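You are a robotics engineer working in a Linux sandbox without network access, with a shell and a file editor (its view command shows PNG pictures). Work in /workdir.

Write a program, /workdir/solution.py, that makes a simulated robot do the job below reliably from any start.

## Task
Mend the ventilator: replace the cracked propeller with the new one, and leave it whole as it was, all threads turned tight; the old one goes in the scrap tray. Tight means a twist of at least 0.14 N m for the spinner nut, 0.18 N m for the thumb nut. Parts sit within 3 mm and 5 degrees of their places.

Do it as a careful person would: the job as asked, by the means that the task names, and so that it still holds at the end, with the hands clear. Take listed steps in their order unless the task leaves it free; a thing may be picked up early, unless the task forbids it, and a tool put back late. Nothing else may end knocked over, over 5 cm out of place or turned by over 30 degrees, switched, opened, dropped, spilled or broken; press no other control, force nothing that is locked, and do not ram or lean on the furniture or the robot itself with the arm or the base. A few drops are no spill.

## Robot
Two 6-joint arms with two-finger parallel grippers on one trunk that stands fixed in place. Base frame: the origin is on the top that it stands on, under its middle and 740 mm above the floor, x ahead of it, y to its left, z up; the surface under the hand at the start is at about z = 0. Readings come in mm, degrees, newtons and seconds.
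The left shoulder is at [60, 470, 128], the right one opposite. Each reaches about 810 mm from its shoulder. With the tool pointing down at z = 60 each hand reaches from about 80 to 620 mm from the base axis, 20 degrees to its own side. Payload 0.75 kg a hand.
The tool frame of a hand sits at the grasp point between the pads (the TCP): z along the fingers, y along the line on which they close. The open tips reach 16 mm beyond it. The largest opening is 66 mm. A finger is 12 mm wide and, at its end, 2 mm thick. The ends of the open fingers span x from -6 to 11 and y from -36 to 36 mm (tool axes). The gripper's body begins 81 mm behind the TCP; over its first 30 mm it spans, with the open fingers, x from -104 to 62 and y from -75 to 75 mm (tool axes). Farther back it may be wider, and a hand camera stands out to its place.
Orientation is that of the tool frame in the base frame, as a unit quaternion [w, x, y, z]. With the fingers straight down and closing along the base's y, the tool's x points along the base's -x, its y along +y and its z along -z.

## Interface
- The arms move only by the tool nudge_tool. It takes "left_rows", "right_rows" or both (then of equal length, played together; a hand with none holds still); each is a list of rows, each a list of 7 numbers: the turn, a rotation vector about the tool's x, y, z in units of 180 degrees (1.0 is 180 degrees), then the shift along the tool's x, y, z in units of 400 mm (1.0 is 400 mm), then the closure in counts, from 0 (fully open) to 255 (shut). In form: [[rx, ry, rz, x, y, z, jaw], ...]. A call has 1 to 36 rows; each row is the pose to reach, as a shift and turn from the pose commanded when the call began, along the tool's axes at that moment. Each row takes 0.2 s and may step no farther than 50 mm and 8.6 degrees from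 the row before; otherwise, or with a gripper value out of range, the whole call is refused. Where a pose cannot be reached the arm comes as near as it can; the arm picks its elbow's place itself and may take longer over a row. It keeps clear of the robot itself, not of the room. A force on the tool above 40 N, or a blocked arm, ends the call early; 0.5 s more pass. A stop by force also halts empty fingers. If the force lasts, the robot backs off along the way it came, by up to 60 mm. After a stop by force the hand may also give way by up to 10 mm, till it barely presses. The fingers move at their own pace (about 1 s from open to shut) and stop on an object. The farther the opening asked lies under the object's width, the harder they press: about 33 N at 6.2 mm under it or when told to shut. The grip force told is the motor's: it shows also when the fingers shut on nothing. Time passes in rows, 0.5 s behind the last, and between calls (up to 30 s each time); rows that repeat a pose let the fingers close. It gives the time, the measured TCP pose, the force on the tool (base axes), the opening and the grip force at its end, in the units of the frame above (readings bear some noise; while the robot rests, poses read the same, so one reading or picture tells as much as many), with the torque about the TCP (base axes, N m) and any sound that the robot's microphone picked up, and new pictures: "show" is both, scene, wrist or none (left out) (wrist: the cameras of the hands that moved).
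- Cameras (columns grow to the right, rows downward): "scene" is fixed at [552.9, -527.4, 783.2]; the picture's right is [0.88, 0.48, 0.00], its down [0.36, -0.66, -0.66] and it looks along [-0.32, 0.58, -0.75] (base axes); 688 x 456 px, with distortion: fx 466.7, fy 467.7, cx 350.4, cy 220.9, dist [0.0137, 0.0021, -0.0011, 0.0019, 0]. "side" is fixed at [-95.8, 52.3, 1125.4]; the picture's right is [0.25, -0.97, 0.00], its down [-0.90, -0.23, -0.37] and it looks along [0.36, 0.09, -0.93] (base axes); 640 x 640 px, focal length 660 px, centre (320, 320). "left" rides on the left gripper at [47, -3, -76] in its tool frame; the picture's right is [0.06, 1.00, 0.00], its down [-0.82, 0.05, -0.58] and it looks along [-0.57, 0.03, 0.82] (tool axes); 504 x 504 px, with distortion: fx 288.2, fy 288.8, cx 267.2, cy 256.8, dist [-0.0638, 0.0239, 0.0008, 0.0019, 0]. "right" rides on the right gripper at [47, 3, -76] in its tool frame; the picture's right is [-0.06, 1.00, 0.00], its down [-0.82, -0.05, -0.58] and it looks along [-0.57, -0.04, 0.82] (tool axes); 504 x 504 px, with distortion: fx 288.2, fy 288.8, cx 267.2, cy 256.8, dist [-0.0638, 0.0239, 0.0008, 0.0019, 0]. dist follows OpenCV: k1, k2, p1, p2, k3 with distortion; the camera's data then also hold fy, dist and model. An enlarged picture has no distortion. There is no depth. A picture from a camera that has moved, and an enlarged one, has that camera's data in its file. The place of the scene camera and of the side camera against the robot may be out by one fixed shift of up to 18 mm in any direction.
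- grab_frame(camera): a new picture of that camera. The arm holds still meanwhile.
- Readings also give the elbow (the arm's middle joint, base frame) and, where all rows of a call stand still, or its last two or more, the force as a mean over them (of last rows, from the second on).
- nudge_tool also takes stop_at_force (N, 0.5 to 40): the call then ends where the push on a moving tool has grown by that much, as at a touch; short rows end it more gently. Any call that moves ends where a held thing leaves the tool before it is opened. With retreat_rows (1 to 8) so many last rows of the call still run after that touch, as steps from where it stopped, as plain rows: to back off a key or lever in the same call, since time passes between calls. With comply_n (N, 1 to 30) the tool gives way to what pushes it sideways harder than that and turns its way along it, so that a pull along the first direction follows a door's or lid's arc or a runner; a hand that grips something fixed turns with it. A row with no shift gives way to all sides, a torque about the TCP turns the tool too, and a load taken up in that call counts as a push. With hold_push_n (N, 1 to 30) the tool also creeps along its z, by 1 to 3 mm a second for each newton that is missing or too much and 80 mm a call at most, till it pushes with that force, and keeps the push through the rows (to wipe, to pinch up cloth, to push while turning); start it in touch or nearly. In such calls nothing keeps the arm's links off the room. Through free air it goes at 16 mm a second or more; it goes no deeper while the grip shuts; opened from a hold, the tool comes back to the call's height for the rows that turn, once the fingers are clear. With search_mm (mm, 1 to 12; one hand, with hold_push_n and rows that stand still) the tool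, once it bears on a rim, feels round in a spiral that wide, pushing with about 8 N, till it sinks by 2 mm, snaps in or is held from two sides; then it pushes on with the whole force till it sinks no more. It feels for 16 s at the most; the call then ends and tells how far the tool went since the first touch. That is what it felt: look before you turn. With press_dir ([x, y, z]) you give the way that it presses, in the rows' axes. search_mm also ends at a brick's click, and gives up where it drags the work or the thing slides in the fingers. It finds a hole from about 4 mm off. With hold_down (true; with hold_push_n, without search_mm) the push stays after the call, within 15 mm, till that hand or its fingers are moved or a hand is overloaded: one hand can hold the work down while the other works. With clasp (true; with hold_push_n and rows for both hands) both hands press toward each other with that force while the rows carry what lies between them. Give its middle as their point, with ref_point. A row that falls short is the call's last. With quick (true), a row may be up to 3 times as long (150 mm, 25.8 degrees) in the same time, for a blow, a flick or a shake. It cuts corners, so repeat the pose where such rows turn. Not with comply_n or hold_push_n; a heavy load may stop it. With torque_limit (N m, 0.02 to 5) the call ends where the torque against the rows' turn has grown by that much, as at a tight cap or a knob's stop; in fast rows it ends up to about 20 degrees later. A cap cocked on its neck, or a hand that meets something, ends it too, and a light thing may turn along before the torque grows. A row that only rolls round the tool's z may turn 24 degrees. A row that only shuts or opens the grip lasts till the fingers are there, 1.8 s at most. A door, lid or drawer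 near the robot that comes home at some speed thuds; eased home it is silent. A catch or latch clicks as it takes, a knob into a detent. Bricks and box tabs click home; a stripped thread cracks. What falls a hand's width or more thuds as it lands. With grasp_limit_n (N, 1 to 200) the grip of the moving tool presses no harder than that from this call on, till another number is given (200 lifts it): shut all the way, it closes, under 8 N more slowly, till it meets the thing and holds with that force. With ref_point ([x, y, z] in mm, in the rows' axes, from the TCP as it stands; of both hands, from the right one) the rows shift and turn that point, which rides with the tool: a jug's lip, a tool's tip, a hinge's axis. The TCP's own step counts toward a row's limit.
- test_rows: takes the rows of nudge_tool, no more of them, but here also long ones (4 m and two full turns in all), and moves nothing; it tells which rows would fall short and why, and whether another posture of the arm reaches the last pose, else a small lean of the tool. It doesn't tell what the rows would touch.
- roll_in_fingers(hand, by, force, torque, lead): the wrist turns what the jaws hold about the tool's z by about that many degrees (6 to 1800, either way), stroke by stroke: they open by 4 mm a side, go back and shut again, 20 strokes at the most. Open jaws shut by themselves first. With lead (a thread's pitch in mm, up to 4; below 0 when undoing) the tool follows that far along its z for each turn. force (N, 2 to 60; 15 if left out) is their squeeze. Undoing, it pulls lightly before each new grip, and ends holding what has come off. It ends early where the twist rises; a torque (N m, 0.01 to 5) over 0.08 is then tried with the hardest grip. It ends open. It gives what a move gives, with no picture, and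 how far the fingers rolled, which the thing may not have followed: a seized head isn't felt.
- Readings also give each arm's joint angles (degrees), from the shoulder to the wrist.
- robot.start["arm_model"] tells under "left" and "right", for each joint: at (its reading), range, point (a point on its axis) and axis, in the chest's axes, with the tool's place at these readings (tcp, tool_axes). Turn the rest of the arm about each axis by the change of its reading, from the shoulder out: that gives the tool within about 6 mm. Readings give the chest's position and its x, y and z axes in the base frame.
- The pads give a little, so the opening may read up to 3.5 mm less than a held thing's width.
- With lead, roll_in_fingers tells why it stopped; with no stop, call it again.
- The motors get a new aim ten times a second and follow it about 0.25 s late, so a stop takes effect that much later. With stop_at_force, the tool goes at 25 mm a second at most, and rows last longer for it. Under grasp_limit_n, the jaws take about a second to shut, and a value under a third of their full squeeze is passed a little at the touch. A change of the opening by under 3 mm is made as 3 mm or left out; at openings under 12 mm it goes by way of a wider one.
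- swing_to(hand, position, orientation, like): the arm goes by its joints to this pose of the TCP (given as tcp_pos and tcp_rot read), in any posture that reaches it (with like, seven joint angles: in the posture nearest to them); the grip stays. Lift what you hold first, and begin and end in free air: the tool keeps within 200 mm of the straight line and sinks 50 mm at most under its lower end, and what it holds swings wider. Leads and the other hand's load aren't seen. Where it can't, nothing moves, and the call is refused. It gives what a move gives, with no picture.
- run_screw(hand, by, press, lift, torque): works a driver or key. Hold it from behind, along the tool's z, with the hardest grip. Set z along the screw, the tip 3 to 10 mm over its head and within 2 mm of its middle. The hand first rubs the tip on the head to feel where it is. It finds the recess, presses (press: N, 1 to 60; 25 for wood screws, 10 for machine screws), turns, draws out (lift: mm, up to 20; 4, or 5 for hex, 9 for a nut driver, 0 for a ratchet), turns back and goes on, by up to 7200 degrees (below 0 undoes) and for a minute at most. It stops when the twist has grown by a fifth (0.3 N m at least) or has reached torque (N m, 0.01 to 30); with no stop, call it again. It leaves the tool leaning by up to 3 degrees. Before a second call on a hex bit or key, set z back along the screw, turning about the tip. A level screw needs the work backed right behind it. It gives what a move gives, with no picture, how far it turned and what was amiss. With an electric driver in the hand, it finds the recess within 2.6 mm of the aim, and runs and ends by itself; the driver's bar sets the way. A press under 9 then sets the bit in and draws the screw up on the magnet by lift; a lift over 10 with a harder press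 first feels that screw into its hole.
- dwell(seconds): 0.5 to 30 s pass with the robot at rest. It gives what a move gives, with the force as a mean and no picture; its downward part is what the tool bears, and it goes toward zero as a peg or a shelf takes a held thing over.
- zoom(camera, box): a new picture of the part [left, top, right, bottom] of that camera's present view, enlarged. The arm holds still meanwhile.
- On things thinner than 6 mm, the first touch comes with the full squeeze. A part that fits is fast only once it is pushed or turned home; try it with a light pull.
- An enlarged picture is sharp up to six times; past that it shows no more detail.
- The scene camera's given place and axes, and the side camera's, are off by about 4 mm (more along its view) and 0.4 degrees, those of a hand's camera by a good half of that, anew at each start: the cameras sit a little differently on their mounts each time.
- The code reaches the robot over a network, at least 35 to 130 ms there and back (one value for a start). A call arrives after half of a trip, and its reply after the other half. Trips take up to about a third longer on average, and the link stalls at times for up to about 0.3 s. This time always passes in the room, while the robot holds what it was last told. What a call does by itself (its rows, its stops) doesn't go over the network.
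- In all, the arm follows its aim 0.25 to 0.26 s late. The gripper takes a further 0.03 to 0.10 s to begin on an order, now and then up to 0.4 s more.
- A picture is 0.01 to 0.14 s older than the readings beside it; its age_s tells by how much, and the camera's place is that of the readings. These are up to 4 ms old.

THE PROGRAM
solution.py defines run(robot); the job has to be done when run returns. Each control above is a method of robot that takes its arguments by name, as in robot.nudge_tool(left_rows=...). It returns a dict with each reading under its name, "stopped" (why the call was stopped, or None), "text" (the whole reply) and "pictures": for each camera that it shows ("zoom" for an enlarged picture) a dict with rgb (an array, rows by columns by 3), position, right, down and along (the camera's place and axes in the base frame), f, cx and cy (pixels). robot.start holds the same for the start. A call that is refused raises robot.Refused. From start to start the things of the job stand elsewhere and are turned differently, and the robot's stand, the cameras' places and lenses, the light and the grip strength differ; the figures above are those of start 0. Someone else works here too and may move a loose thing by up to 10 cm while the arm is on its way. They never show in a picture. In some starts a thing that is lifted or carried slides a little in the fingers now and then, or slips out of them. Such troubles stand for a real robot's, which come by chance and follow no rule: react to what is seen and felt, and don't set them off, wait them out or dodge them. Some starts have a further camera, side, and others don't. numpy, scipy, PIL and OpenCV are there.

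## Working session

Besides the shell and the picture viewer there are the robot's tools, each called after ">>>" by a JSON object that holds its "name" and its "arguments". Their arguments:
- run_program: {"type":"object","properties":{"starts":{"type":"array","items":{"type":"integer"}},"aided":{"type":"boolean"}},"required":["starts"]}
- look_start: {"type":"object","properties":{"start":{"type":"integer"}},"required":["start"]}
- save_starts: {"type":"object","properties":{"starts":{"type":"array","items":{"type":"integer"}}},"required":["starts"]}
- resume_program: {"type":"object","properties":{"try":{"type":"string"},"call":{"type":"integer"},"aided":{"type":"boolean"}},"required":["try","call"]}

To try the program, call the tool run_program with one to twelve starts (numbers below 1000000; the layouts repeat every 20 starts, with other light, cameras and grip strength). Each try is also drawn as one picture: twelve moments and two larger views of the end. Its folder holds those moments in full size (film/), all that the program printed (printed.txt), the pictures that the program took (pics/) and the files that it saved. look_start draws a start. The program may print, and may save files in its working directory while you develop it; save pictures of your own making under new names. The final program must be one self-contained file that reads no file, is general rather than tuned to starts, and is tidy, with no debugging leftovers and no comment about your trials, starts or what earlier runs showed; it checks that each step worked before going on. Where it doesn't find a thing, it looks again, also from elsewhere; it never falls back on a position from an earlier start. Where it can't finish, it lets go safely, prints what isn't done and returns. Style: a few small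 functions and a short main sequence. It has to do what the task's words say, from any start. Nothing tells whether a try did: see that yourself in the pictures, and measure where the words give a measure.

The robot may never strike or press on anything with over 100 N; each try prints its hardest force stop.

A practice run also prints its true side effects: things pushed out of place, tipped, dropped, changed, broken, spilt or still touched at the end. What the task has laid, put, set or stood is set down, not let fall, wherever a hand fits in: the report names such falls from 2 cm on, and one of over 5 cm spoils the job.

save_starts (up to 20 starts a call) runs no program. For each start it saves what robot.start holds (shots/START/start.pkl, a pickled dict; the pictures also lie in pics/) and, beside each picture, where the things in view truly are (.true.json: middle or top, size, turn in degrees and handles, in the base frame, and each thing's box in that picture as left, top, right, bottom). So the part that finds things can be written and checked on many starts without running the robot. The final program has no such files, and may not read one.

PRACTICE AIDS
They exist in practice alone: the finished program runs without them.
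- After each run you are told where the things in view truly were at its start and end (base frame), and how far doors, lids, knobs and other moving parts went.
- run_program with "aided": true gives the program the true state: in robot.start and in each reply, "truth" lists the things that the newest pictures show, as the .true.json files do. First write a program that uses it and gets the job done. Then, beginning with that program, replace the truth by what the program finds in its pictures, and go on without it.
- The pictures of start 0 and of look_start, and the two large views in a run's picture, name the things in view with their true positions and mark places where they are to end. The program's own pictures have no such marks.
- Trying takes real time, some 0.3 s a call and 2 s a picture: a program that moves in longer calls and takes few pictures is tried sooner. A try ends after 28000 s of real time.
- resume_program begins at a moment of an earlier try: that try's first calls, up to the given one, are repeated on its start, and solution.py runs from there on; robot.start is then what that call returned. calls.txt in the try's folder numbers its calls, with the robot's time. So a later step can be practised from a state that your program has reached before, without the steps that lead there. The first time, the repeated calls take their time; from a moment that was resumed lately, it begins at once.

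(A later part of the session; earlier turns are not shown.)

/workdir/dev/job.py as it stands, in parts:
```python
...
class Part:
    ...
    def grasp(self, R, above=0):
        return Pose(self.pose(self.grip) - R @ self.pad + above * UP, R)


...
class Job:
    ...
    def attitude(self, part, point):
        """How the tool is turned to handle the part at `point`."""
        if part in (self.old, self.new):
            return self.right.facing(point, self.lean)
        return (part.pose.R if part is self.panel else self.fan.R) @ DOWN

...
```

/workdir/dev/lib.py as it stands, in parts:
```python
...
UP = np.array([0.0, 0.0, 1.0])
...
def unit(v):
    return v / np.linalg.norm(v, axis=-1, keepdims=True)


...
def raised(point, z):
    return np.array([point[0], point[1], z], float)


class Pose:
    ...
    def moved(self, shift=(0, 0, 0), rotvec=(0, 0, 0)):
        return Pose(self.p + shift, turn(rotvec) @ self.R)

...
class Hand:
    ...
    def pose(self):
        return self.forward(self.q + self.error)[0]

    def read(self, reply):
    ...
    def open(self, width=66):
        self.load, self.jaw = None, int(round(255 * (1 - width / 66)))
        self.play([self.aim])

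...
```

```bash
cd /workdir && cat dev/job.py && cat dev/dbg.py && cat dev/e13.py && cat dev/mk.sh && cat dev/sheet.py
```

```text
# ---------------------------------------------------------------- the parts

class Part:
    """A loose part. The tool's point `pad` takes it at its own point `grip`; `seat` is its place on the ventilator."""

    def __init__(self, name, shape, width, grip, seat, entry, pad=(0, 0, 0), pitch=0, tight=0):
        self.name, self.shape, self.width, self.grip, self.pad = name, shape, width, grip, np.array(pad, float)
        self.seat, self.entry, self.pitch, self.tight = np.array(seat, float), entry, pitch, tight
        self.pose, self.fitted, self.error = None, True, None

    def grasp(self, R, above=0):
        return Pose(self.pose(self.grip) - R @ self.pad + above * UP, R)


CLEAR = 160
STROKE = 165
THREAD_TURNS = 6
ROLL_FRICTION = 0.05


class Job:
    def __init__(self, robot):
        self.robot, self.left, self.right = robot, Hand(robot, 'left'), Hand(robot, 'right')
        self.thumb = Part('thumb nut', THUMB_NUT, 25.7, (0, 0, 21), (-107, 0, 90), 104, pitch=1.0, tight=0.18)
        self.spinner = Part('spinner nut', SPINNER, 30, (0, 0, 20.5), (0, 0, 70), 84, pitch=1.25, tight=0.14)
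        self.panel = Part('louvre panel', PANEL, 13.5, (-7, 0, 38), (0, 0, 85), 104)
        self.old = Part('cracked propeller', OLD_PROPELLER, 37.5, (0, 0, 28.5), (0, 0, 38), 84, pad=(3.5, 0, 10))
        self.new = Part('new propeller', NEW_PROPELLER, 37.5, (0, 0, 28.5), (0, 0, 38), 84, pad=(3.5, 0, 10))
        self.new.fitted = False
        self.fan = self.tray = None
        self.lean = 0

    # ------------------------------------------------------------ finding

    def lookout(self, hand, point, height):
        """A pose within reach from which the hand's camera has `point` in clear view."""
        R = DOWN if hand is self.left else hand.facing(point)
        pose = Pose(raised(point, height) + 30 * R[:, 0], R)
        while hand.stretch(pose) > REACH:
            pose = pose.moved(-5 * UP if pose.p[2] > CLEAR + 15 else 5 * unit(raised(hand.shoulder - pose.p, 0)))
        return pose

    def seek(self, hand, name, shape, around, height, span=160):
        """Looks for a thing from above `around` and then from the places round about."""
        for offset in ((0, 0), (-110, 0), (0, 110), (0, -110), (90, 0), (-110, 110), (-110, -110)):
            spot = around.moved((*offset, 0))
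            hand.travel(self.lookout(hand, spot.p, height), CLEAR)
            seen = hand.look().find(shape, spot, span)
            if seen:
                return seen.levelled(around.p[2]) if shape.rounded else hand.level_on(seen, around.p[2])
        raise Trouble(f'the {name} is nowhere to be seen')

    def register(self, hand, shape, known):
        seen = hand.look().fit(shape, known) or hand.look().find(shape, known, 30)
        if not seen or np.linalg.norm(seen.p - known.p) > 30:
            raise Trouble('the ventilator cannot be made out')
        hand.correct(seen, known)

    def survey(self):
        for hand, spot in ((self.right, (190, -260, 0)), (self.left, (200, 70, 0))):
            for offset in ((0, 0, 0), (0, -40, 0), (-40, 40, 0), (40, 40, 0)):
                hand.travel(self.lookout(hand, np.add(spot, offset), 290), 270)
                if hand.calibrate():
                    break
            else:
                raise Trouble(f'the {hand.name} camera does not show its fingers')
        seen = self.seek(self.left, 'ventilator', PANEL, Pose((250, 60, 85)), 290, 230)
        self.fan = self.seek(self.left, 'ventilator', PANEL, seen.moved(seen.R @ (-70, 0, 0)), 200, 90).levelled(0)
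        self.new.pose = self.seek(self.right, self.new.name, NEW_PROPELLER, Pose((170, -170, 0)), 290, 220)
        for part in (self.thumb, self.spinner, self.panel, self.old):
            part.pose = self.fan @ Pose(part.seat)
        top = self.fan((0, 0, CLEAR))
        self.lean = next(a for a in range(45) if a == 44 or self.right.stretch(Pose(top, self.right.facing(top, a))) < REACH)

    # ------------------------------------------------------------ picking up and setting down

    def attitude(self, part, point):
        """How the tool is turned to handle the part at `point`."""
        if part in (self.old, self.new):
            return self.right.facing(point, self.lean)
        return (part.pose.R if part is self.panel else self.fan.R) @ DOWN

    def take(self, hand, part):
        hand.open(part.width + 15)
        hand.settle(part.grasp(self.attitude(part, part.pose.p)), part.pad)
        hand.close(part)

    def fetch(self, hand, part):
        """Picks a part off the table, looking again on the way in case it has been moved."""
        hand.open()
        part.pose = self.seek(hand, part.name, part.shape, part.pose, 200)
        for above in (70, 30):
            for _ in range(3):
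                hand.travel(part.grasp(self.attitude(part, part.pose.p), above), 100)
                seen = hand.look().find(part.shape, part.pose, 20)
                if not seen:
                    raise Trouble(f'the {part.name} is no longer where it was')
                before, part.pose = part.pose, seen.levelled(0) if part.shape.rounded else hand.level_on(seen, 0)
                if apart(before.p, part.pose.p) < 6:
                    break
        self.take(hand, part)
        hand.move(hand.pose.moved(30 * UP), 10)
        self.check_hold(hand)

    def check_hold(self, hand):
        """Measures how the part sits in the fingers."""
        part = hand.load
        seen = hand.look().fit(part.shape, hand.pose @ hand.held, UPRIGHT if part.shape.rounded else FREE)
        if seen:
            hand.held = hand.pose.inverse() @ seen
        return seen

    def foot(self, hand):
        return hand.pose(hand.held.p)

    def lower(self, hand, point, R):
        """Presses the held part down toward `point` and gives how far above it it stays."""
        hand.move(hand.holding(point - 4 * UP, R), 5, press=True)
        return self.foot(hand)[2] - point[2]

    def let_go(self, hand):
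        part = hand.load
        part.pose = (hand.pose @ hand.held).levelled(self.foot(hand)[2])
        hand.relax()
        hand.open(part.width + 15)
        hand.move(hand.pose.moved(35 * UP), 12)

    def set_down(self, hand, spots, R=None):
        part = hand.load
        for spot in spots:
            tool = self.attitude(part, spot)
            hand.travel(hand.holding(spot + 25 * UP, tool), hand.holding(116 * UP, tool).p[2])
            self.check_hold(hand)
            if self.lower(hand, spot, tool) < 6:
                self.let_go(hand)
                part.pose = part.pose.levelled(spot[2])
                return
        raise Trouble(f'there is no room to set the {part.name} down')

    def insert(self, hand, depth):
        """Sets the held part over its stud or shaft and slides it down by `depth` from the tip."""
        part = hand.load
        seat = self.fan(part.seat)
        R = self.fan.R @ hand.held.R.T if part is self.panel else self.attitude(part, seat)
        hand.error = part.error
        hand.travel(hand.holding(raised(seat, part.entry + 14), R), hand.holding(118 * UP, R).p[2])
        for radius, angle in [(0, 0), (0, 0)] + [(r, a) for r in (1.8, 3.4) for a in range(0, 360, 60)]:
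            self.check_hold(hand)
            R = self.fan.R @ hand.held.R.T if part is self.panel else R
            aim = seat + turn(angle * UP) @ (radius, 0, 0)
            hand.settle(hand.holding(raised(aim, part.entry + 4), R), hand.held.p, 0.4)
            if self.lower(hand, raised(aim, part.entry - min(depth, 6)), R) < 3 and \
                    (depth <= 8 or self.lower(hand, raised(seat, part.entry - depth), R) < 3):
                return
            hand.move(hand.holding(raised(seat, part.entry + 10), R), 8)
        raise Trouble(f'the {part.name} does not go on')

    # ------------------------------------------------------------ nuts

    def regrip(self, nut, height, wrist):
        """Lets go of the nut, winds the wrist to `wrist` and takes the nut again with its foot at `height`."""
        hand = self.left
        hand.open(nut.width + 10)
        hand.wind_to(wrist)
        nut.pose = Pose(raised(self.fan(nut.seat), height))
        goal = nut.grasp(hand.holding(nut.pose.p, hand.pose.R).R)
        if abs(goal.p[2] - hand.pose.p[2]) > 2.5 or hand.pose.tilt > 1.5:
            hand.move(goal)
        hand.trim(goal.p, within=1.2)
        hand.close(nut)

    def unscrew(self, nut):
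        hand = self.left
        self.take(hand, nut)
        wrist = hand.aim[5] * hand.sense
        for stroke in range(14):
            turns = min(stroke * STROKE / 180, THREAD_TURNS)
            self.regrip(nut, nut.seat[2] + turns * nut.pitch, STROKE)
            hand.wind_to(-STROKE)
            if turns + STROKE / 180 > THREAD_TURNS:
                before = hand.pose
                hand.move(before.moved(6 * UP), press=True)
                if hand.pose.p[2] - before.p[2] > 3 and hand.force[2] > -12:
                    hand.move(Pose(raised(before.p, CLEAR - 15), before.R), 8)
                    nut.fitted = False
                    hand.wind_to(wrist)
                    return
                hand.relax()
        raise Trouble(f'the {nut.name} does not come off')

    def screw_on(self, nut):
        hand = self.left
        wrist = hand.aim[5] * hand.sense
        nut.fitted = True
        for stroke in range(12):
            self.regrip(nut, nut.seat[2] + max(THREAD_TURNS - stroke * STROKE / 180, 0) * nut.pitch, -STROKE)
            hand.move(hand.pose.moved(-2 * UP), press=True)
            if hand.wind_to(STROKE, torque_limit=0.1) and self.tighten(nut):
                self.let_go(hand)
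                hand.wind_to(wrist)
                return
        raise Trouble(f'the {nut.name} does not tighten')

    def tighten(self, nut):
        """Turns on in small steps till the twist is well over the nut's due, or the fingers slip at no less than that."""
        hand, twists = self.left, []
        hand.relax()
        for _ in range(14):
            if hand.aim[5] * hand.sense > STROKE:
                self.regrip(nut, nut.seat[2], 0)
            hand.roll(5)
            twists.append(hand.twist - ROLL_FRICTION)
            if len(twists) > 2 and np.mean(twists[-3:]) > 1.5 * nut.tight:
                return True
        return np.mean(twists[-5:]) > 1.1 * nut.tight

    # ------------------------------------------------------------ the steps

    def over(self, hand, part, shape, known):
        """Comes to stand over a fitted part, with the arm corrected by the sight of the ventilator."""
        hand.open()
        R = self.attitude(part, part.pose.p)
        for back, above in ((30, 60), (5, 30)):
            goal = part.grasp(R, above).moved(back * unit(raised(R[:, 0], 0)))
            hand.travel(goal.moved(min(CLEAR + 10 - goal.p[2], 0) * UP), CLEAR)
            self.register(hand, shape, known)

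    def remove_thumb_nut(self):
        self.over(self.left, self.thumb, PANEL, self.panel.pose)
        self.unscrew(self.thumb)
        self.set_down(self.left, [self.fan((-65, y, 0)) for y in (180, 230)])

    def remove_panel(self):
        self.over(self.left, self.panel, PANEL, self.panel.pose)
        self.take(self.left, self.panel)
        self.left.move(self.left.pose.moved(31 * UP), 6)
        self.panel.fitted = False
        self.set_down(self.left, [np.array([self.fan.p[0] - 265, y, 0]) for y in (200, 240)])

    def remove_spinner(self):
        self.over(self.left, self.thumb, HOUSING, self.fan)
        self.thumb.error = self.left.error
        self.over(self.left, self.spinner, HOUSING, self.fan)
        self.spinner.error = self.panel.error = self.left.error
        self.unscrew(self.spinner)
        self.set_down(self.left, [self.fan((10, y, 0)) for y in (180, 230)])
        self.left.travel(Pose(self.fan((-100, 230, 200)), DOWN), CLEAR)

    def scrap_propeller(self):
        hand = self.right
        self.tray = self.seek(hand, 'scrap tray', TRAY, Pose(self.fan((60, -240, 0))), 230)
        away = hand.error
        self.over(hand, self.old, HOUSING, self.fan)
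        self.new.error = hand.error
        self.take(hand, self.old)
        hand.move(hand.pose.moved(78 * UP), 6)
        self.old.fitted, hand.error = False, away
        self.set_down(hand, [self.tray((0, 0, 4))])

    def fit_propeller(self):
        self.fetch(self.right, self.new)
        self.insert(self.right, 46)
        self.let_go(self.right)
        self.new.fitted = True
        self.right.travel(self.lookout(self.right, np.array([190, -280, 0]), 250), CLEAR)

    def fit_spinner(self):
        self.fetch(self.left, self.spinner)
        self.insert(self.left, 6)
        self.screw_on(self.spinner)

    def fit_panel(self):
        self.fetch(self.left, self.panel)
        self.insert(self.left, 19)
        self.let_go(self.left)

    def fit_thumb_nut(self):
        self.fetch(self.left, self.thumb)
        self.insert(self.left, 7)
        self.screw_on(self.thumb)
        self.left.travel(Pose(self.fan((-150, 200, 220)), DOWN), CLEAR)


STEPS = ['survey', 'remove_thumb_nut', 'remove_panel', 'remove_spinner', 'scrap_propeller',
         'fit_propeller', 'fit_spinner', 'fit_panel', 'fit_thumb_nut']
import pickle, base64, zlib
np.set_printoptions(precision=2, suppress=True, linewidth=220)
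LOG=[]; TAG=['']; CALLS=[0]; LAST=[None]
class Counted:
    def __init__(s,robot): s._r=robot
    def __getattr__(s,n):
        a=getattr(s._r,n)
        if n in ('start','Refused'): return a
        def f(**k):
            CALLS[0]+=1
            LAST[0]=a(**k); return LAST[0]
        return f
def freeze(o):
    if isinstance(o,Counted): return ('@robot',)
    if isinstance(o,Shape): return ('@shape',_names()[id(o)])
    if type(o).__name__ in ('Pose','Hand','Job','Part'): return ('@obj',type(o).__name__,id(o),{k:freeze(v) for k,v in o.__dict__.items()})
    if isinstance(o,dict): return {k:freeze(v) for k,v in o.items() if k not in ('pictures','truth','arm_model')}
    if isinstance(o,list): return [freeze(v) for v in o]
    if isinstance(o,np.ndarray): return ('@arr',o.tolist())
    if isinstance(o,np.generic): return o.item()
    return o
def thaw(o,robot,seen):
    if isinstance(o,tuple) and o and o[0]=='@robot': return robot
    if isinstance(o,tuple) and o and o[0]=='@shape': return globals()[o[1]]
    if isinstance(o,tuple) and o and o[0]=='@arr': return np.array(o[1])
    if isinstance(o,tuple) and o and o[0]=='@obj':
        if o[2] not in seen:
            x=seen[o[2]]=object.__new__(globals()[o[1]]); x.__dict__.update(thaw(o[3],robot,seen))
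        return seen[o[2]]
    if isinstance(o,dict): return {k:thaw(v,robot,seen) for k,v in o.items()}
    if isinstance(o,list): return [thaw(v,robot,seen) for v in o]
    return o
def checkpoint(tag,state):
    open(f'ck_{tag}.txt','w').write(base64.b64encode(zlib.compress(pickle.dumps((CALLS[0],tag,freeze(state))))).decode())
    print('CHECKPOINT',tag,'call',CALLS[0])
def restore(robot):
    n,tag,s=pickle.loads(zlib.decompress(base64.b64decode(STATE))); CALLS[0]=n
    return tag,thaw(s,robot,{})
def record(hand,picture,view):
    LOG.append(dict(tag=TAG[0],pic=picture,hand=hand.name,q=hand.q,error=hand.error.copy(),w=hand.width,cam=(view.pose.p,view.pose.R),mount=(hand.mount.p,hand.mount.R),p=hand.pose.p,R=hand.pose.R))
def save(): pickle.dump(LOG,open('log.pkl','wb'))
def truth(r):
    t=r['truth']; t=t['things'] if isinstance(t,dict) else t
    return {x['name']:x for x in t if 'centre' in x}
def tshow(robot,*names,cam='scene'):
    r=robot.grab_frame(camera=cam)
    if 'truth' not in r: return {}
    T=truth(r)
    for n in names:
        if n in T: print('   truth',n,T[n]['centre'],'yaw',T[n]['yaw'],'tilt',T[n]['tilt'],T[n]['foot_top_z'])
    return T
def show(h,tag=''):
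    r=h.reply; P=h.pose
    print(f'{tag:10s} t={r["clock"]} p',P.p,'rot',turn_of(P.R@DOWN.T),'F',h.force,'M',np.array(r[h.name+'_moment']),'w',h.width,'g',r[h.name+'_grip_force'],'q6 %.1f'%h.q[5],'a-q',h.aim-h.q,r['stopped'] or '')
def extra(r):
    for l in r['text'].split('\n'):
        if not l.startswith(('left_','right_','chest','clock','left joints','right joints')): print('   >',l)
def snap(h,tag):
    TAG[0]=tag; v=h.look(); TAG[0]=''; return v
def other(robot,cam,tag,box=None):
    r=robot.zoom(camera=cam,box=box) if box else robot.grab_frame(camera=cam)
    LOG.append(dict(tag=tag,pic=r['pictures']['zoom' if box else cam])); return r

# ---- hooks
import time
def _hook(cls,name,before=None,after=None):
    f=getattr(cls,name)
    def g(self,*a,**k):
        if before: before(self,*a,**k)
        r=f(self,*a,**k)
        if after: after(self,r,*a,**k)
        return r
    setattr(cls,name,g)
TRUTH={}
def _look(h,view):
    pic=LAST[0]['pictures'][h.name]; record(h,pic,view); LOG[-1]['tag']=TAG[0]; view.idx=len(LOG)-1
    if 'truth' in LAST[0]:
        T=truth(LAST[0]); TRUTH.clear(); TRUTH.update(T); LOG[-1]['truth']=T
    if h.load: LOG[-1]['held']=(h.load.name,h.held.p,h.held.R)
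_hook(Hand,'look',after=_look)
def _names():
    return {id(v):k for k,v in globals().items() if isinstance(v,Shape)}
TN={'THUMB_NUT':'thumb nut','SPINNER':'spinner nut','PANEL':'louvre panel','NEW_PROPELLER':'propeller','OLD_PROPELLER':'cracked propeller','TRAY':'scrap tray'}
DEPTH=[0]
def _rep(kind):
    def after(v,r,shape,start,*a,**k):
        if kind=='find': DEPTH[0]=0
        if DEPTH[0]: return
        n=_names()[id(shape)]; t=TRUTH.get(TN.get(n))
        ts='' if not t else f" truth {t['centre'][:2]} foot {t['foot_top_z'][0]} tilt {t['tilt']} yaw {t['yaw']}"
        if LOG: LOG[-1].setdefault('fits',[]).append((n,(start.p,start.R),r and (r.p,r.R)))
        print(f'   {kind} #{getattr(v,"idx","?")} {n}',(f'{r.p} rot {turn_of(r.R)} moved {r.p-start.p} hits {r.hits} {r.share:.2f}' if r else 'NONE')+ts)
    return after
_hook(View,'fit',after=_rep('fit')); _hook(View,'find',before=lambda *a,**k:DEPTH.__setitem__(0,1),after=_rep('find'))
def _mv(h,r,goal,*a,**k):
    P=h.pose; print(f"  {h.name[0]} move t={h.reply['clock']} c{CALLS[0]} to {goal.p} miss {P.p-goal.p} rot {turn_of(P.R@goal.R.T)} F {h.force} w {h.width}",'PRESS' if k.get('press') else '')
_hook(Hand,'move',after=_mv)
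_hook(Hand,'trim',after=lambda h,r,point,tip=(0,0,0),*a,**k:print(f"  {h.name[0]} trim c{CALLS[0]} miss {h.pose(tip)-point}"))
_hook(Hand,'roll',after=lambda h,r,d,**k:print(f"  {h.name[0]} roll {d:.0f} t={h.reply['clock']} q6 {h.q[5]:.1f} a-q {h.aim[5]-h.q[5]:.2f} Mz {h.twist} p {h.pose.p} F {h.force} w {h.width}",r or '') if h.load else None)
_hook(Hand,'close',after=lambda h,r,part:print(f"  {h.name[0]} close {part.name} w {h.width} g {h.reply[h.name+'_grip_force']} held {h.held.p}"))
_hook(Hand,'correct',after=lambda h,r,*a,**k:print(f"  {h.name[0]} error {h.error} thing {r.p}"))
def _snd(h,r,*a,**k):
    for l in h.reply['text'].split('\n'):
        if 'sound' in l or 'heard' in l or l.startswith('stopped'): print('   >>',l)
_hook(Hand,'send',after=_snd)
def run(robot):
    robot=Counted(robot)
    try:
        first,job=restore(robot) if STATE else (STEPS[0],Job(robot))
        for s in STEPS[STEPS.index(first):]:
            TAG[0]=s; checkpoint(s,job); getattr(job,s)()
    finally: save()
#!/bin/bash
# mk.sh experiment.py [checkpoint file]
cd /workdir
{ cat dev/lib.py; [ -f dev/job.py ] && cat dev/job.py; cat dev/dbg.py; if [ -n "$2" ]; then echo "STATE='$(cat $2)'"; else echo "STATE=None"; fi; cat dev/$1; } > solution.py
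python3 -c "import ast;ast.parse(open('/workdir/solution.py').read())"
import pickle, cv2, numpy as np, sys
def sheet(ims,cols=3,size=500,out='/tmp/a.png'):
    o=[]
    for im in ims:
        h,w=im.shape[:2]; k=size/max(h,w); im=cv2.resize(im,None,fx=k,fy=k,interpolation=cv2.INTER_AREA if k<1 else cv2.INTER_CUBIC)
        b=np.zeros((size,size,3),np.uint8); b[:im.shape[0],:im.shape[1]]=im[:size,:size]; o.append(b)
    while len(o)%cols: o.append(o[0]*0)
    cv2.imwrite(out,np.vstack([np.hstack(o[i:i+cols]) for i in range(0,len(o),cols)]))
if __name__=='__main__':
    L=pickle.load(open(sys.argv[1]+'/log.pkl','rb'))
    if len(sys.argv)==2: print([(i,l['tag']) for i,l in enumerate(L)]); sys.exit()
    ims=[]
    for t in sys.argv[4:]:
        l=L[int(t)] if t.lstrip('-').isdigit() else [x for x in L if x['tag']==t][0]
        im=l['pic']['rgb'][:,:,::-1].copy(); cv2.putText(im,t+' '+l['tag'],(5,15),0,0.5,(255,255,0),1); ims.append(im)
    sheet(ims,int(sys.argv[2]),int(sys.argv[3]))
```

```bash
cd /workdir && cat dev/off.py && cat runs/017_start0/printed.txt | cut -c1-220 | tail -150; ls runs/017_start0; python3 dev/sheet.py runs/017_start0
```

```text
# offline helpers
import sys,pickle,os
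exec(open('/workdir/dev/lib.py').read())
if os.path.exists('/workdir/dev/job.py'): exec(open('/workdir/dev/job.py').read())
sys.path.insert(0,'/workdir/dev')
from sheet import sheet
np.set_printoptions(precision=2, suppress=True, linewidth=220)
def load(run): return pickle.load(open(f'/workdir/runs/{run}/log.pkl','rb'))
def getview(l):
    v=View(l['pic'])
    if 'cam' in l: v.pose=Pose(*l['cam'])
    v.tag=l['tag']
    if 'p' in l: v.tool=Pose(l['p'],l['R'])
    return v
def views(run,*tags):
    L=load(run); return [getview(L[t] if isinstance(t,int) else [l for l in L if l['tag']==t][0]) for t in tags]
def draw(v,items,k=2,crop=None,solids=()):
    im=cv2.resize(v.rgb[:,:,::-1].copy(),None,fx=k,fy=k,interpolation=cv2.INTER_CUBIC)
    for it in items:
        e,pose=it[:2]; col=it[2] if len(it)>2 else (255,0,255)
        e=np.atleast_2d(np.array(e,float))
        uv=v.project(pose(e[:,:3]))
        for p in (uv+0.5)*k-0.5:
            if np.abs(p).max()<1e4: cv2.circle(im,tuple((p*16).astype(int)),20,col,-1,cv2.LINE_AA,4)
    if crop is not None:
        c=((v.project(np.array(crop[0],float))+0.5)*k).astype(int); r=int(crop[1]*k)
        im=cv2.copyMakeBorder(im,r,r,r,r,cv2.BORDER_CONSTANT); c=np.clip(c,0,np.array(v.size)*k); im=im[c[1]:c[1]+2*r,c[0]:c[0]+2*r].copy()
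    cv2.putText(im,v.tag,(5,15),0,0.5,(255,255,0),1)
    return im
def bundle(vs,model,par,pose,solids=(),prior=None,image=lambda v:None,slack=(3,3,3,1,1,1),reaches=(5,3,2,2)):
    par=np.array(par,float); p0=par.copy(); X=np.zeros((len(vs),6)); prior=np.full(len(par),10.) if prior is None else np.array(prior,float)
    poses=pose if isinstance(pose,list) else [pose]*len(vs)
    for reach in reaches:
        M=[v.match(model(par),P.moved(x[:3],x[3:]),solids,reach,v.grey if image(v) is None else image(v)) for v,x,P in zip(vs,X,poses)]
        def res(z):
            e=model(z[:len(par)]); out=[]
            for v,x,P,(s,f,uv,ac) in zip(vs,z[len(par):].reshape(-1,6),poses,M):
                out.append(((v.project(P.moved(x[:3],x[3:])(e[f,:3]))-uv[f])*ac[f]).sum(1))
            return out
        def cost(z):
            k=reach/5; r=np.concatenate(res(z))/k
            return np.r_[k*np.sign(r)*np.sqrt(np.log1p(r*r)),(z[len(par):].reshape(-1,6)/slack).ravel(),(z[:len(par)]-p0)/prior]
        z=least_squares(cost,np.r_[par,X.ravel()],method='lm').x; par,X=z[:len(par)],z[len(par):].reshape(-1,6)
    for v,x,r,m in zip(vs,X,res(z),M): print(v.tag,x,'hits',(abs(r)<.7).sum(),'of',m[0].sum(),'med',np.median(abs(r)).round(2))
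    print('par',par)
    return par,[P.moved(x[:3],x[3:]) for x,P in zip(X,poses)]
CHECKPOINT survey call 0
  r move t=3.8 c1 to [ 174.2 -285.5  290. ] miss [ 0.76 -2.47 -1.22] rot [ 0.53 -0.28 -0.01] F [ 0.1  1.3 -0.9] w 66.0 
   fit #0 FINGERS [ 0.22  0.56 -0.8 ] rot [ 0. -0. -0.] moved [ 0.22  0.56 -0.8 ] hits 61 0.90
   fit #0 FINGERS [ 0.22  0.56 -0.8 ] rot [ 0. -0. -0.] moved [ 0.22  0.56 -0.8 ] hits 61 0.90
   fit #0 FINGERS [ 0.22  0.56 -0.8 ] rot [ 0. -0. -0.] moved [ 0.22  0.56 -0.8 ] hits 61 0.90
   fit #0 FINGERS [ 0.22  0.56 -0.8 ] rot [ 0. -0. -0.] moved [ 0.22  0.56 -0.8 ] hits 61 0.90
  l move t=6.5 c3 to [170.  70. 290.] miss [-0.91 -0.02 -1.01] rot [ 0.42 -0.15 -0.06] F [-0.6  6.3 -5.5] w 66.0 
   fit #1 FINGERS NONE
   fit #1 FINGERS NONE
   fit #1 FINGERS [-3.1   2.41 -0.86] rot [-0.  0.  0.] moved [-3.1   2.41 -0.86] hits 68 1.00
   fit #1 FINGERS [-3.1   2.41 -0.86] rot [-0.  0.  0.] moved [-3.1   2.41 -0.86] hits 68 1.00
  l move t=8.7 c5 to [220.  60. 290.] miss [-1.92 -1.86 -1.  ] rot [ 0.21  0.13 -0.17] F [-0.9  0.5  0.1] w 66.0 
   find #2 PANEL [308.    92.2   81.14] rot [-1.53  1.92 -0.1 ] moved [58.   32.2  -3.86] hits 412 0.94 truth [307.0, 100.0] foot 85.0 tilt 0 yaw -90.0
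  l error [ 0.   -0.06  0.19 -2.48  0.63  0.01] thing [320.88 104.63  85.  ]
  l move t=12.0 c7 to [220.89 103.72 200.  ] miss [-0.09 -0.08 -2.4 ] rot [0.23 0.09 0.04] F [ 0.5  0.1 -1.2] w 66.0 
   find #3 PANEL [320.81 105.49  84.98] rot [ 0.07 -0.03  0.86] moved [69.92  1.77 -0.02] hits 358 0.93 truth [307.0, 100.0] foot 85.0 tilt 0 yaw -90.0
  l error [ 0.   -0.06  0.18 -2.42  0.59  0.01] thing [320.64 105.1   85.  ]
  r move t=14.8 c9 to [ 159.67 -198.16  290.  ] miss [-1.96 -0.9  -0.8 ] rot [-0.36 -0.08  0.05] F [-0.7 -2.9 -3.8] w 66.0 
   find #4 NEW_PROPELLER [ 207.15 -115.58   -5.13] rot [-3.63 -1.23 69.84] moved [37.15 54.42 -5.13] hits 233 1.00 truth [184.0, -102.0] foot 0.0 tilt 0 yaw 41.0
  r error [ 0.   -0.36 -0.35  3.52 -0.3  -0.03] thing [180.11 -99.34   0.  ]
CHECKPOINT remove_thumb_nut call 10
  l move t=17.8 c12 to [183.65 103.04 170.  ] miss [ 1.68 -1.9  -1.88] rot [-0.03  0.03  0.  ] F [ 2.4 -5.6  1.2] w 66.0 
   fit #5 PANEL [320.63 105.29  85.21] rot [-0.08 -0.01  0.84] moved [-0.01  0.2   0.21] hits 361 0.91 truth [307.0, 100.0] foot 85.0 tilt 0 yaw -90.0
  l error [ 0.02  0.06  0.05 -2.44  0.67  0.05] thing [320.64 105.1   85.  ]
  l move t=19.5 c14 to [208.65 103.42 160.  ] miss [1.25 1.08 1.85] rot [-0.37 -0.23 -0.  ] F [-0.3 -2.4  0.6] w 66.0 
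  l move t=21.1 c15 to [208.65 103.42 141.  ] miss [-1.17  2.37 -0.12] rot [ 0.09 -0.06  0.33] F [ 1.8 -3.9  1.2] w 66.0 
   fit #6 PANEL [321.17 105.5   84.91] rot [0.02 0.03 0.98] moved [ 0.53  0.4  -0.09] hits 307 0.88 truth [307.0, 100.0] foot 85.0 tilt 0 yaw -90.0
  l error [ 0.11  0.02  0.09 -2.46  0.64  0.04] thing [320.64 105.1   85.  ]
  l move t=24.6 c18 to [213.65 103.49 111.  ] miss [0.06 0.62 0.05] rot [ 0.04 -0.07 -0.05] F [-0.3  0.1  0.3] w 41.0 
  l trim c19 miss [0.08 0.52 0.16]
  l close thumb nut w 26.3 g 32.9 held [-0.13 -0.08 21.22]
  l trim c22 miss [0.56 0.59 0.43]
  l close thumb nut w 25.2 g 32.7 held [ 0.21  0.19 21.43]
  l roll -330 t=34.8 q6 164.5 a-q 0.50 Mz -0.05 p [213.72 103.7  112.14] F [ 0.6 -0.5  4.7] w 25.2 
  l trim c26 miss [ 0.47 -0.    0.32]
  l close thumb nut w 25.4 g 33.0 held [-0.37  0.21 21.31]
  l roll -330 t=43.8 q6 164.4 a-q 0.60 Mz -0.03 p [213.99 103.48 113.08] F [-1.  -0.5  0.4] w 25.4 
  l trim c30 miss [0.74 0.27 0.37]
  l close thumb nut w 25.7 g 33.0 held [-0.52  0.39 21.36]
  l roll -330 t=53.0 q6 164.8 a-q 0.20 Mz -0.03 p [214.18 102.69 113.79] F [-0.3 -1.3  1.4] w 25.4 
  l trim c34 miss [ 0.82  0.36 -0.85]
  l close thumb nut w 26.0 g 33.3 held [-0.29  0.56 20.05]
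  l roll -330 t=62.2 q6 164.1 a-q 0.90 Mz -0.01 p [213.97 102.57 113.27] F [ 2.3 -6.   4.3] w 25.4 
  l trim c38 miss [ 0.66  0.76 -1.59]
  l close thumb nut w 26.0 g 33.1 held [ 0.64  0.33 19.33]
  l roll -330 t=71.2 q6 164.6 a-q 0.40 Mz -0.02 p [213.71 104.1  113.83] F [-0.8  1.6  4. ] w 25.7 
  l trim c42 miss [ 0.83  0.6  -2.05]
  l close thumb nut w 26.3 g 32.8 held [ 0.15  0.27 18.83]
  l roll -330 t=80.4 q6 164.4 a-q 0.60 Mz -0.06 p [213.79 103.7  114.1 ] F [-2.2  0.2  2.1] w 26.1 
  l move t=86.5 c47 to [213.65 103.49 116.5 ] miss [-0.26 -0.51 -1.29] rot [-0.05 -0.06  0.21] F [-0.6 -0.3 -1.2] w 36.1 
  l trim c47 miss [-0.26 -0.51 -1.29]
  l close thumb nut w 26.3 g 32.9 held [-0.39  0.24 19.91]
  l roll -329 t=91.0 q6 164.5 a-q 0.50 Mz 0.04 p [213.82 103.88 116.  ] F [-0.1 -1.8 -1.5] w 26.3 
  l move t=92.4 c50 to [213.82 103.88 122.  ] miss [0.14 0.13 0.86] rot [-0.21  0.02 -0.09] F [ 0.6 -2.2 -4.5] w 26.3 PRESS
  l move t=94.3 c51 to [213.82 103.88 145.  ] miss [0.51 0.45 0.36] rot [-0.08  0.06 -0.15] F [-0.2  0.9 -1.9] w 26.3 
  l roll 96 t=95.9 q6 68.5 a-q -0.63 Mz 0.01 p [215.51 104.24 145.37] F [-0.1 -1.5  0.5] w 26.3 
  l move t=98.9 c53 to [252.74 283.89 135.91] miss [-0.87 -0.38  3.01] rot [-0.75 -0.12  0.18] F [-0.3 -0.5 -1.1] w 26.3 
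  l move t=101.0 c54 to [252.74 283.89  44.91] miss [-1.24 -0.75 -0.1 ] rot [-0.32  0.2  -0.25] F [-2.2  0.6 -1.8] w 26.3 
   fit #7 THUMB_NUT [255.73 283.59  18.99] rot [  -0.4    -0.26 -128.05] moved [ 4.09  0.35 -5.91] hits 27 0.90 truth [253.0, 279.0] foot 24.0 tilt 1 yaw -57.0
  l move t=103.4 c56 to [248.63 283.49  21.8 ] miss [ 1.37  1.13 -0.61] rot [ 0.08 -0.12 -0.08] F [0.6 0.1 2.1] w 26.3 PRESS
  l move t=107.1 c59 to [250.27 285.68  56.12] miss [0.15 0.5  0.02] rot [-0.04  0.01 -0.04] F [-1.3  2.1 -2.2] w 40.3 
CHECKPOINT remove_panel call 59
  l move t=110.6 c61 to [250.61 286.51 160.  ] miss [-0.51  0.33  0.38] rot [-0.06 -0.06  0.47] F [ 0.  -0.1  0.2] w 66.0 
  l move t=113.6 c62 to [283.64 104.54 170.  ] miss [ 0.81  1.09 -2.03] rot [ 0.57 -0.24 -0.04] F [-1.   1.6 -2.3] w 66.0 
   fit #8 PANEL [320.8  104.75  85.15] rot [-0.01  0.01  0.82] moved [ 0.16 -0.34  0.15] hits 297 0.90 truth [308.0, 100.0] foot 85.0 tilt 0 yaw -90.0
  l error [ 0.12 -0.03  0.2  -2.47  0.6   0.09] thing [320.64 105.1   85.  ]
  l move t=115.5 c64 to [308.64 104.92 153.  ] miss [ 1.14 -2.08 -0.07] rot [ 0.11  0.05 -0.12] F [-1.1  0.7  0.1] w 66.0 
   fit #9 PANEL [320.67 105.    85.14] rot [-0.04 -0.07  0.79] moved [ 0.03 -0.09  0.14] hits 241 0.85 truth [308.0, 100.0] foot 85.0 tilt 0 yaw -90.0
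  l error [ 0.09  0.02  0.14 -2.43  0.67  0.12] thing [320.64 105.1   85.  ]
  l move t=119.0 c67 to [313.64 104.99 123.  ] miss [ 1.01 -0.26 -2.  ] rot [0.05 0.17 0.07] F [ 2.4 -4.1  0.6] w 27.9 
  l move t=120.6 c68 to [313.64 104.99 123.  ] miss [ 0.86  1.62 -1.83] rot [0.62 0.22 0.09] F [-1.3  2.  -2.3] w 27.9 
  l move t=122.1 c69 to [313.64 104.99 123.  ] miss [ 0.47  0.61 -1.58] rot [0.33 0.27 0.12] F [ 1.9 -3.3 -0.3] w 27.9 
  l trim c70 miss [ 0.26  0.25 -1.55]
  l close louvre panel w 13.4 g 33.1 held [-6.99 -0.41 36.51]
  l move t=127.0 c72 to [313.81 105.24 152.55] miss [-0.13 -1.13 -5.21] rot [0.47 0.28 0.17] F [ 4.1 -5.8 -0.1] w 13.4 
  l move t=130.8 c73 to [ 48.81 200.13 152.55] miss [1.61 1.54 1.58] rot [-0.82 -0.6   0.02] F [ 0.5  0.  -2.5] w 13.4 
  l move t=133.0 c74 to [ 48.81 200.13  61.55] miss [ 1.88 -2.43  0.92] rot [-0.4  -0.33 -0.21] F [ 0.2 -3.7  0.2] w 13.4 
   fit #10 PANEL [ 57.55 197.63  26.08] rot [-0.22 -0.28  0.87] moved [-0.17  0.34  0.12] hits 104 0.75 truth [45.0, 195.0] foot 26.0 tilt 1 yaw -90.0
  l move t=135.7 c76 to [ 48.95 199.9   32.42] miss [ 0.24 -0.98  3.35] rot [-0.57 -0.2  -0.03] F [ 2.2 -0.2 17.8] w 13.4 PRESS
  l move t=139.4 c79 to [ 49.3  198.94  70.97] miss [-0.06  1.37  0.29] rot [ 0.04 -0.15  0.06] F [ 0.2 -0.3 -0.7] w 28.3 
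CHECKPOINT remove_spinner call 79
  l move t=142.8 c81 to [ 49.33 199.99 160.  ] miss [-2.57  2.19 -1.  ] rot [-0.12 -0.13 -0.16] F [-0.2 -1.6 -1.1] w 66.0 
  l move t=145.8 c82 to [224.37 284.82 160.  ] miss [-0.23 -1.37  4.05] rot [-0.89  0.31 -0.41] F [-0.2 -1.3  0.9] w 66.0 
  l move t=147.9 c83 to [224.37 284.82  81.  ] miss [-0.37  1.79  1.45] rot [-0.68  0.02 -0.02] F [ 0.3  1.3 -1.3] w 66.0 
   fit #11 HOUSING NONE
   find #12 HOUSING NONE
Traceback (most recent call last):
  File "solution.py", line 832, in run
    TAG[0]=s; checkpoint(s,job); getattr(job,s)()
                                 ~~~~~~~~~~~~~~^^
  File "solution.py", line 676, in remove_spinner
    self.over(self.left, self.thumb, HOUSING, self.fan)
    ~~~~~~~~~^^^^^^^^^^^^^^^^^^^^^^^^^^^^^^^^^^^^^^^^^^
  File "solution.py", line 661, in over
    self.register(hand, shape, known)
    ~~~~~~~~~~~~~^^^^^^^^^^^^^^^^^^^^
  File "solution.py", line 491, in register
    raise Trouble('the ventilator cannot be made out')
<run_path>.Trouble: the ventilator cannot be made out
calls.txt
ck_remove_panel.txt
ck_remove_spinner.txt
ck_remove_thumb_nut.txt
ck_survey.txt
film
film.png
log.pkl
pics
printed.txt
solution.py
[(0, 'survey'), (1, 'survey'), (2, 'survey'), (3, 'survey'), (4, 'survey'), (5, 'remove_thumb_nut'), (6, 'remove_thumb_nut'), (7, 'remove_thumb_nut'), (8, 'remove_panel'), (9, 'remove_panel'), (10, 'remove_panel'), (11, 'remove_spinner'), (12, 'remove_spinner')]
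```

View /workdir/start0/pics/000_scene.png

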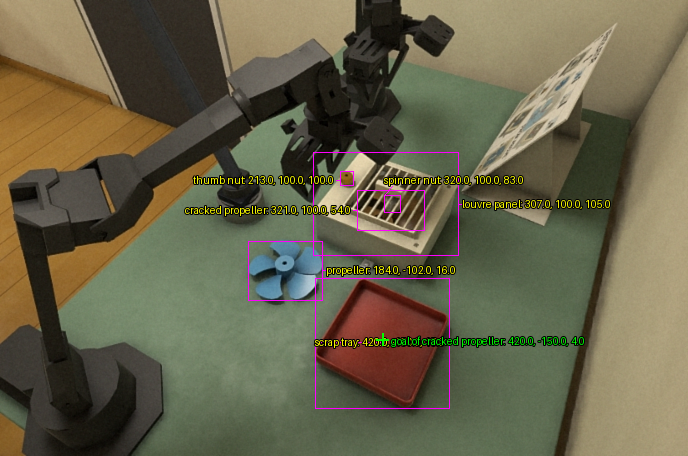

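```bash
cd /workdir && python3 - <<'E'
s=open('dev/job.py').read()
s=s.replace("""        hand.open()
        R = self.attitude(part, part.pose.p)
        for back, above in ((30, 60), (5, 30)):
            goal = part.grasp(R, above).moved(back * unit(raised(R[:, 0], 0)))
""","""        hand.open()
        R = self.attitude(part, self.fan(part.seat))
        for back, above in ((30, 60), (5, 30)):
            goal = Pose(self.fan(part.seat + part.grip) - R @ part.pad + above * UP + back * unit(raised(R[:, 0], 0)), R)
""")
open('dev/job.py','w').write(s)
E
dev/mk.sh e13.py runs/017_start0/ck_remove_spinner.txt
```

```text
(no output)
```

>>> {"name": "resume_program", "arguments": {"try": "017_start0", "call": 79, "aided": true}}

```text
start 0: the program crashed; ended at 525 s after 246 calls; force stops 0; side effects: kf spinner is still touched; picture: runs/018_start0/film.png
truly, at the start (base frame, mm): propeller middle [184.0, -102.0, 16.0], turned 41.0 degrees; louvre panel middle [307.0, 100.0, 105.0], turned -90.0 degrees; spinner nut middle [320.0, 100.0, 83.0], turned -90.0 degrees; thumb nut middle [213.0, 100.0, 100.0], turned -90.0 degrees; cracked propeller middle [321.0, 100.0, 54.0], turned -90.0 degrees; scrap tray top [420.0, -150.0, 4.0], turned -90.0 degrees; scrap tray middle [420.0, -150.0, 15.0], turned -90.0 degrees
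truly, at the end (base frame, mm): propeller middle [320.0, 101.0, 54.0], turned 31.0 degrees; louvre panel middle [43.0, 196.0, 20.0], turned -90.0 degrees; spinner nut middle [321.0, 99.0, 103.0], turned -157.0 degrees; thumb nut middle [251.0, 281.0, 10.0], turned -57.0 degrees; cracked propeller middle [423.0, -147.0, 20.0], turned -110.0 degrees; scrap tray top [420.0, -150.0, 4.0], turned -90.0 degrees; scrap tray middle [420.0, -150.0, 15.0], turned -90.0 degrees; fan leaflet middle [528.0, 476.0, 133.0], turned -94.0 degrees
w 28.9 
   fit #29 SPINNER [319.68 105.33  92.5 ] rot [  -0.31    0.27 -141.28] moved [ 0.01  0.03 -0.02] hits 21 0.88 truth [321.0, 100.0] foot 88.0 tilt 1 yaw -155.0
  l move t=507.0 c312 to [318.64 105.1  102.36] miss [-0.04  0.02 -0.48] rot [ 0.24  0.01 -0.02] F [ 1.9 -3.   0. ] w 28.9 
  l trim c312 miss [-0.05  0.08 -0.48]
  l move t=508.7 c313 to [318.64 105.1   88.36] miss [ 1.97 -0.09  7.03] rot [-0.24 -0.43  0.13] F [ 2.7 -0.8 18.4] w 28.9 PRESS
  l move t=510.5 c314 to [322.04 105.1  108.36] miss [-1.67 -0.9   0.19] rot [0.03 0.1  0.13] F [ 3.7 -3.6  0.1] w 28.9 
   fit #30 SPINNER [318.8  104.08  94.26] rot [  -0.12    0.08 -141.11] moved [-0.14 -0.12  0.07] hits 27 0.84 truth [320.0, 99.0] foot 90.0 tilt 0 yaw -156.0
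  l move t=512.3 c316 to [320.48 102.27 102.29] miss [-0.19  0.39  0.61] rot [ 0.08 -0.2   0.12] F [-1.6  0.5 -0.9] w 28.9 
  l trim c317 miss [-0.04 -0.35  0.88]
  l move t=515.3 c318 to [320.48 102.27  88.29] miss [ 0.94 -1.57 11.22] rot [-0.71 -0.55  0.03] F [-0.5  0.5 22.8] w 28.9 PRESS
  l move t=517.0 c319 to [322.18 105.21 108.29] miss [-0.55 -0.5   0.35] rot [-0.19  0.07  0.17] F [ 4.3 -5.   0.4] w 28.9 
   fit #31 SPINNER [320.09 104.61  94.31] rot [  -0.16   -0.2  -141.07] moved [ 0.02  0.06 -0.04] hits 24 0.92 truth [321.0, 100.0] foot 90.0 tilt 0 yaw -156.0
  l move t=518.7 c321 to [323.86 102.21 102.32] miss [-0.4   0.68  1.85] rot [-0.03 -0.14 -0.17] F [-3.7  4.2 -2.8] w 28.7 
  l move t=520.3 c322 to [323.86 102.21 102.32] miss [ 0.68 -0.92 -0.27] rot [ 0.01 -0.01  0.29] F [-1.2  2.8 -2.1] w 28.7 
  l trim c323 miss [-0.26  0.27 -0.04]
  l move t=523.2 c324 to [323.86 102.21  88.32] miss [ 0.83 -1.37 11.48] rot [-0.86 -0.64 -0.22] F [ 0.2  0.  21.5] w 28.9 PRESS
  l move t=525.0 c325 to [322.16 105.15 108.32] miss [-0.6  -0.85  0.41] rot [-0.15  0.11 -0.16] F [ 0.2  1.1 -2.1] w 28.7 
Traceback (most recent call last):
  File "solution.py", line 832, in run
    TAG[0]=s; checkpoint(s,job); getattr(job,s)()
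                                 ~~~~~~~~~~~~~~^^
  File "solution.py", line 704, in fit_spinner
    self.insert(self.left, 6)
    ~~~~~~~~~~~^^^^^^^^^^^^^^
  File "solution.py", line 591, in insert
    raise Trouble(f'the {part.name} does not go on')
<run_path>.Trouble: the spinner nut does not go on
```

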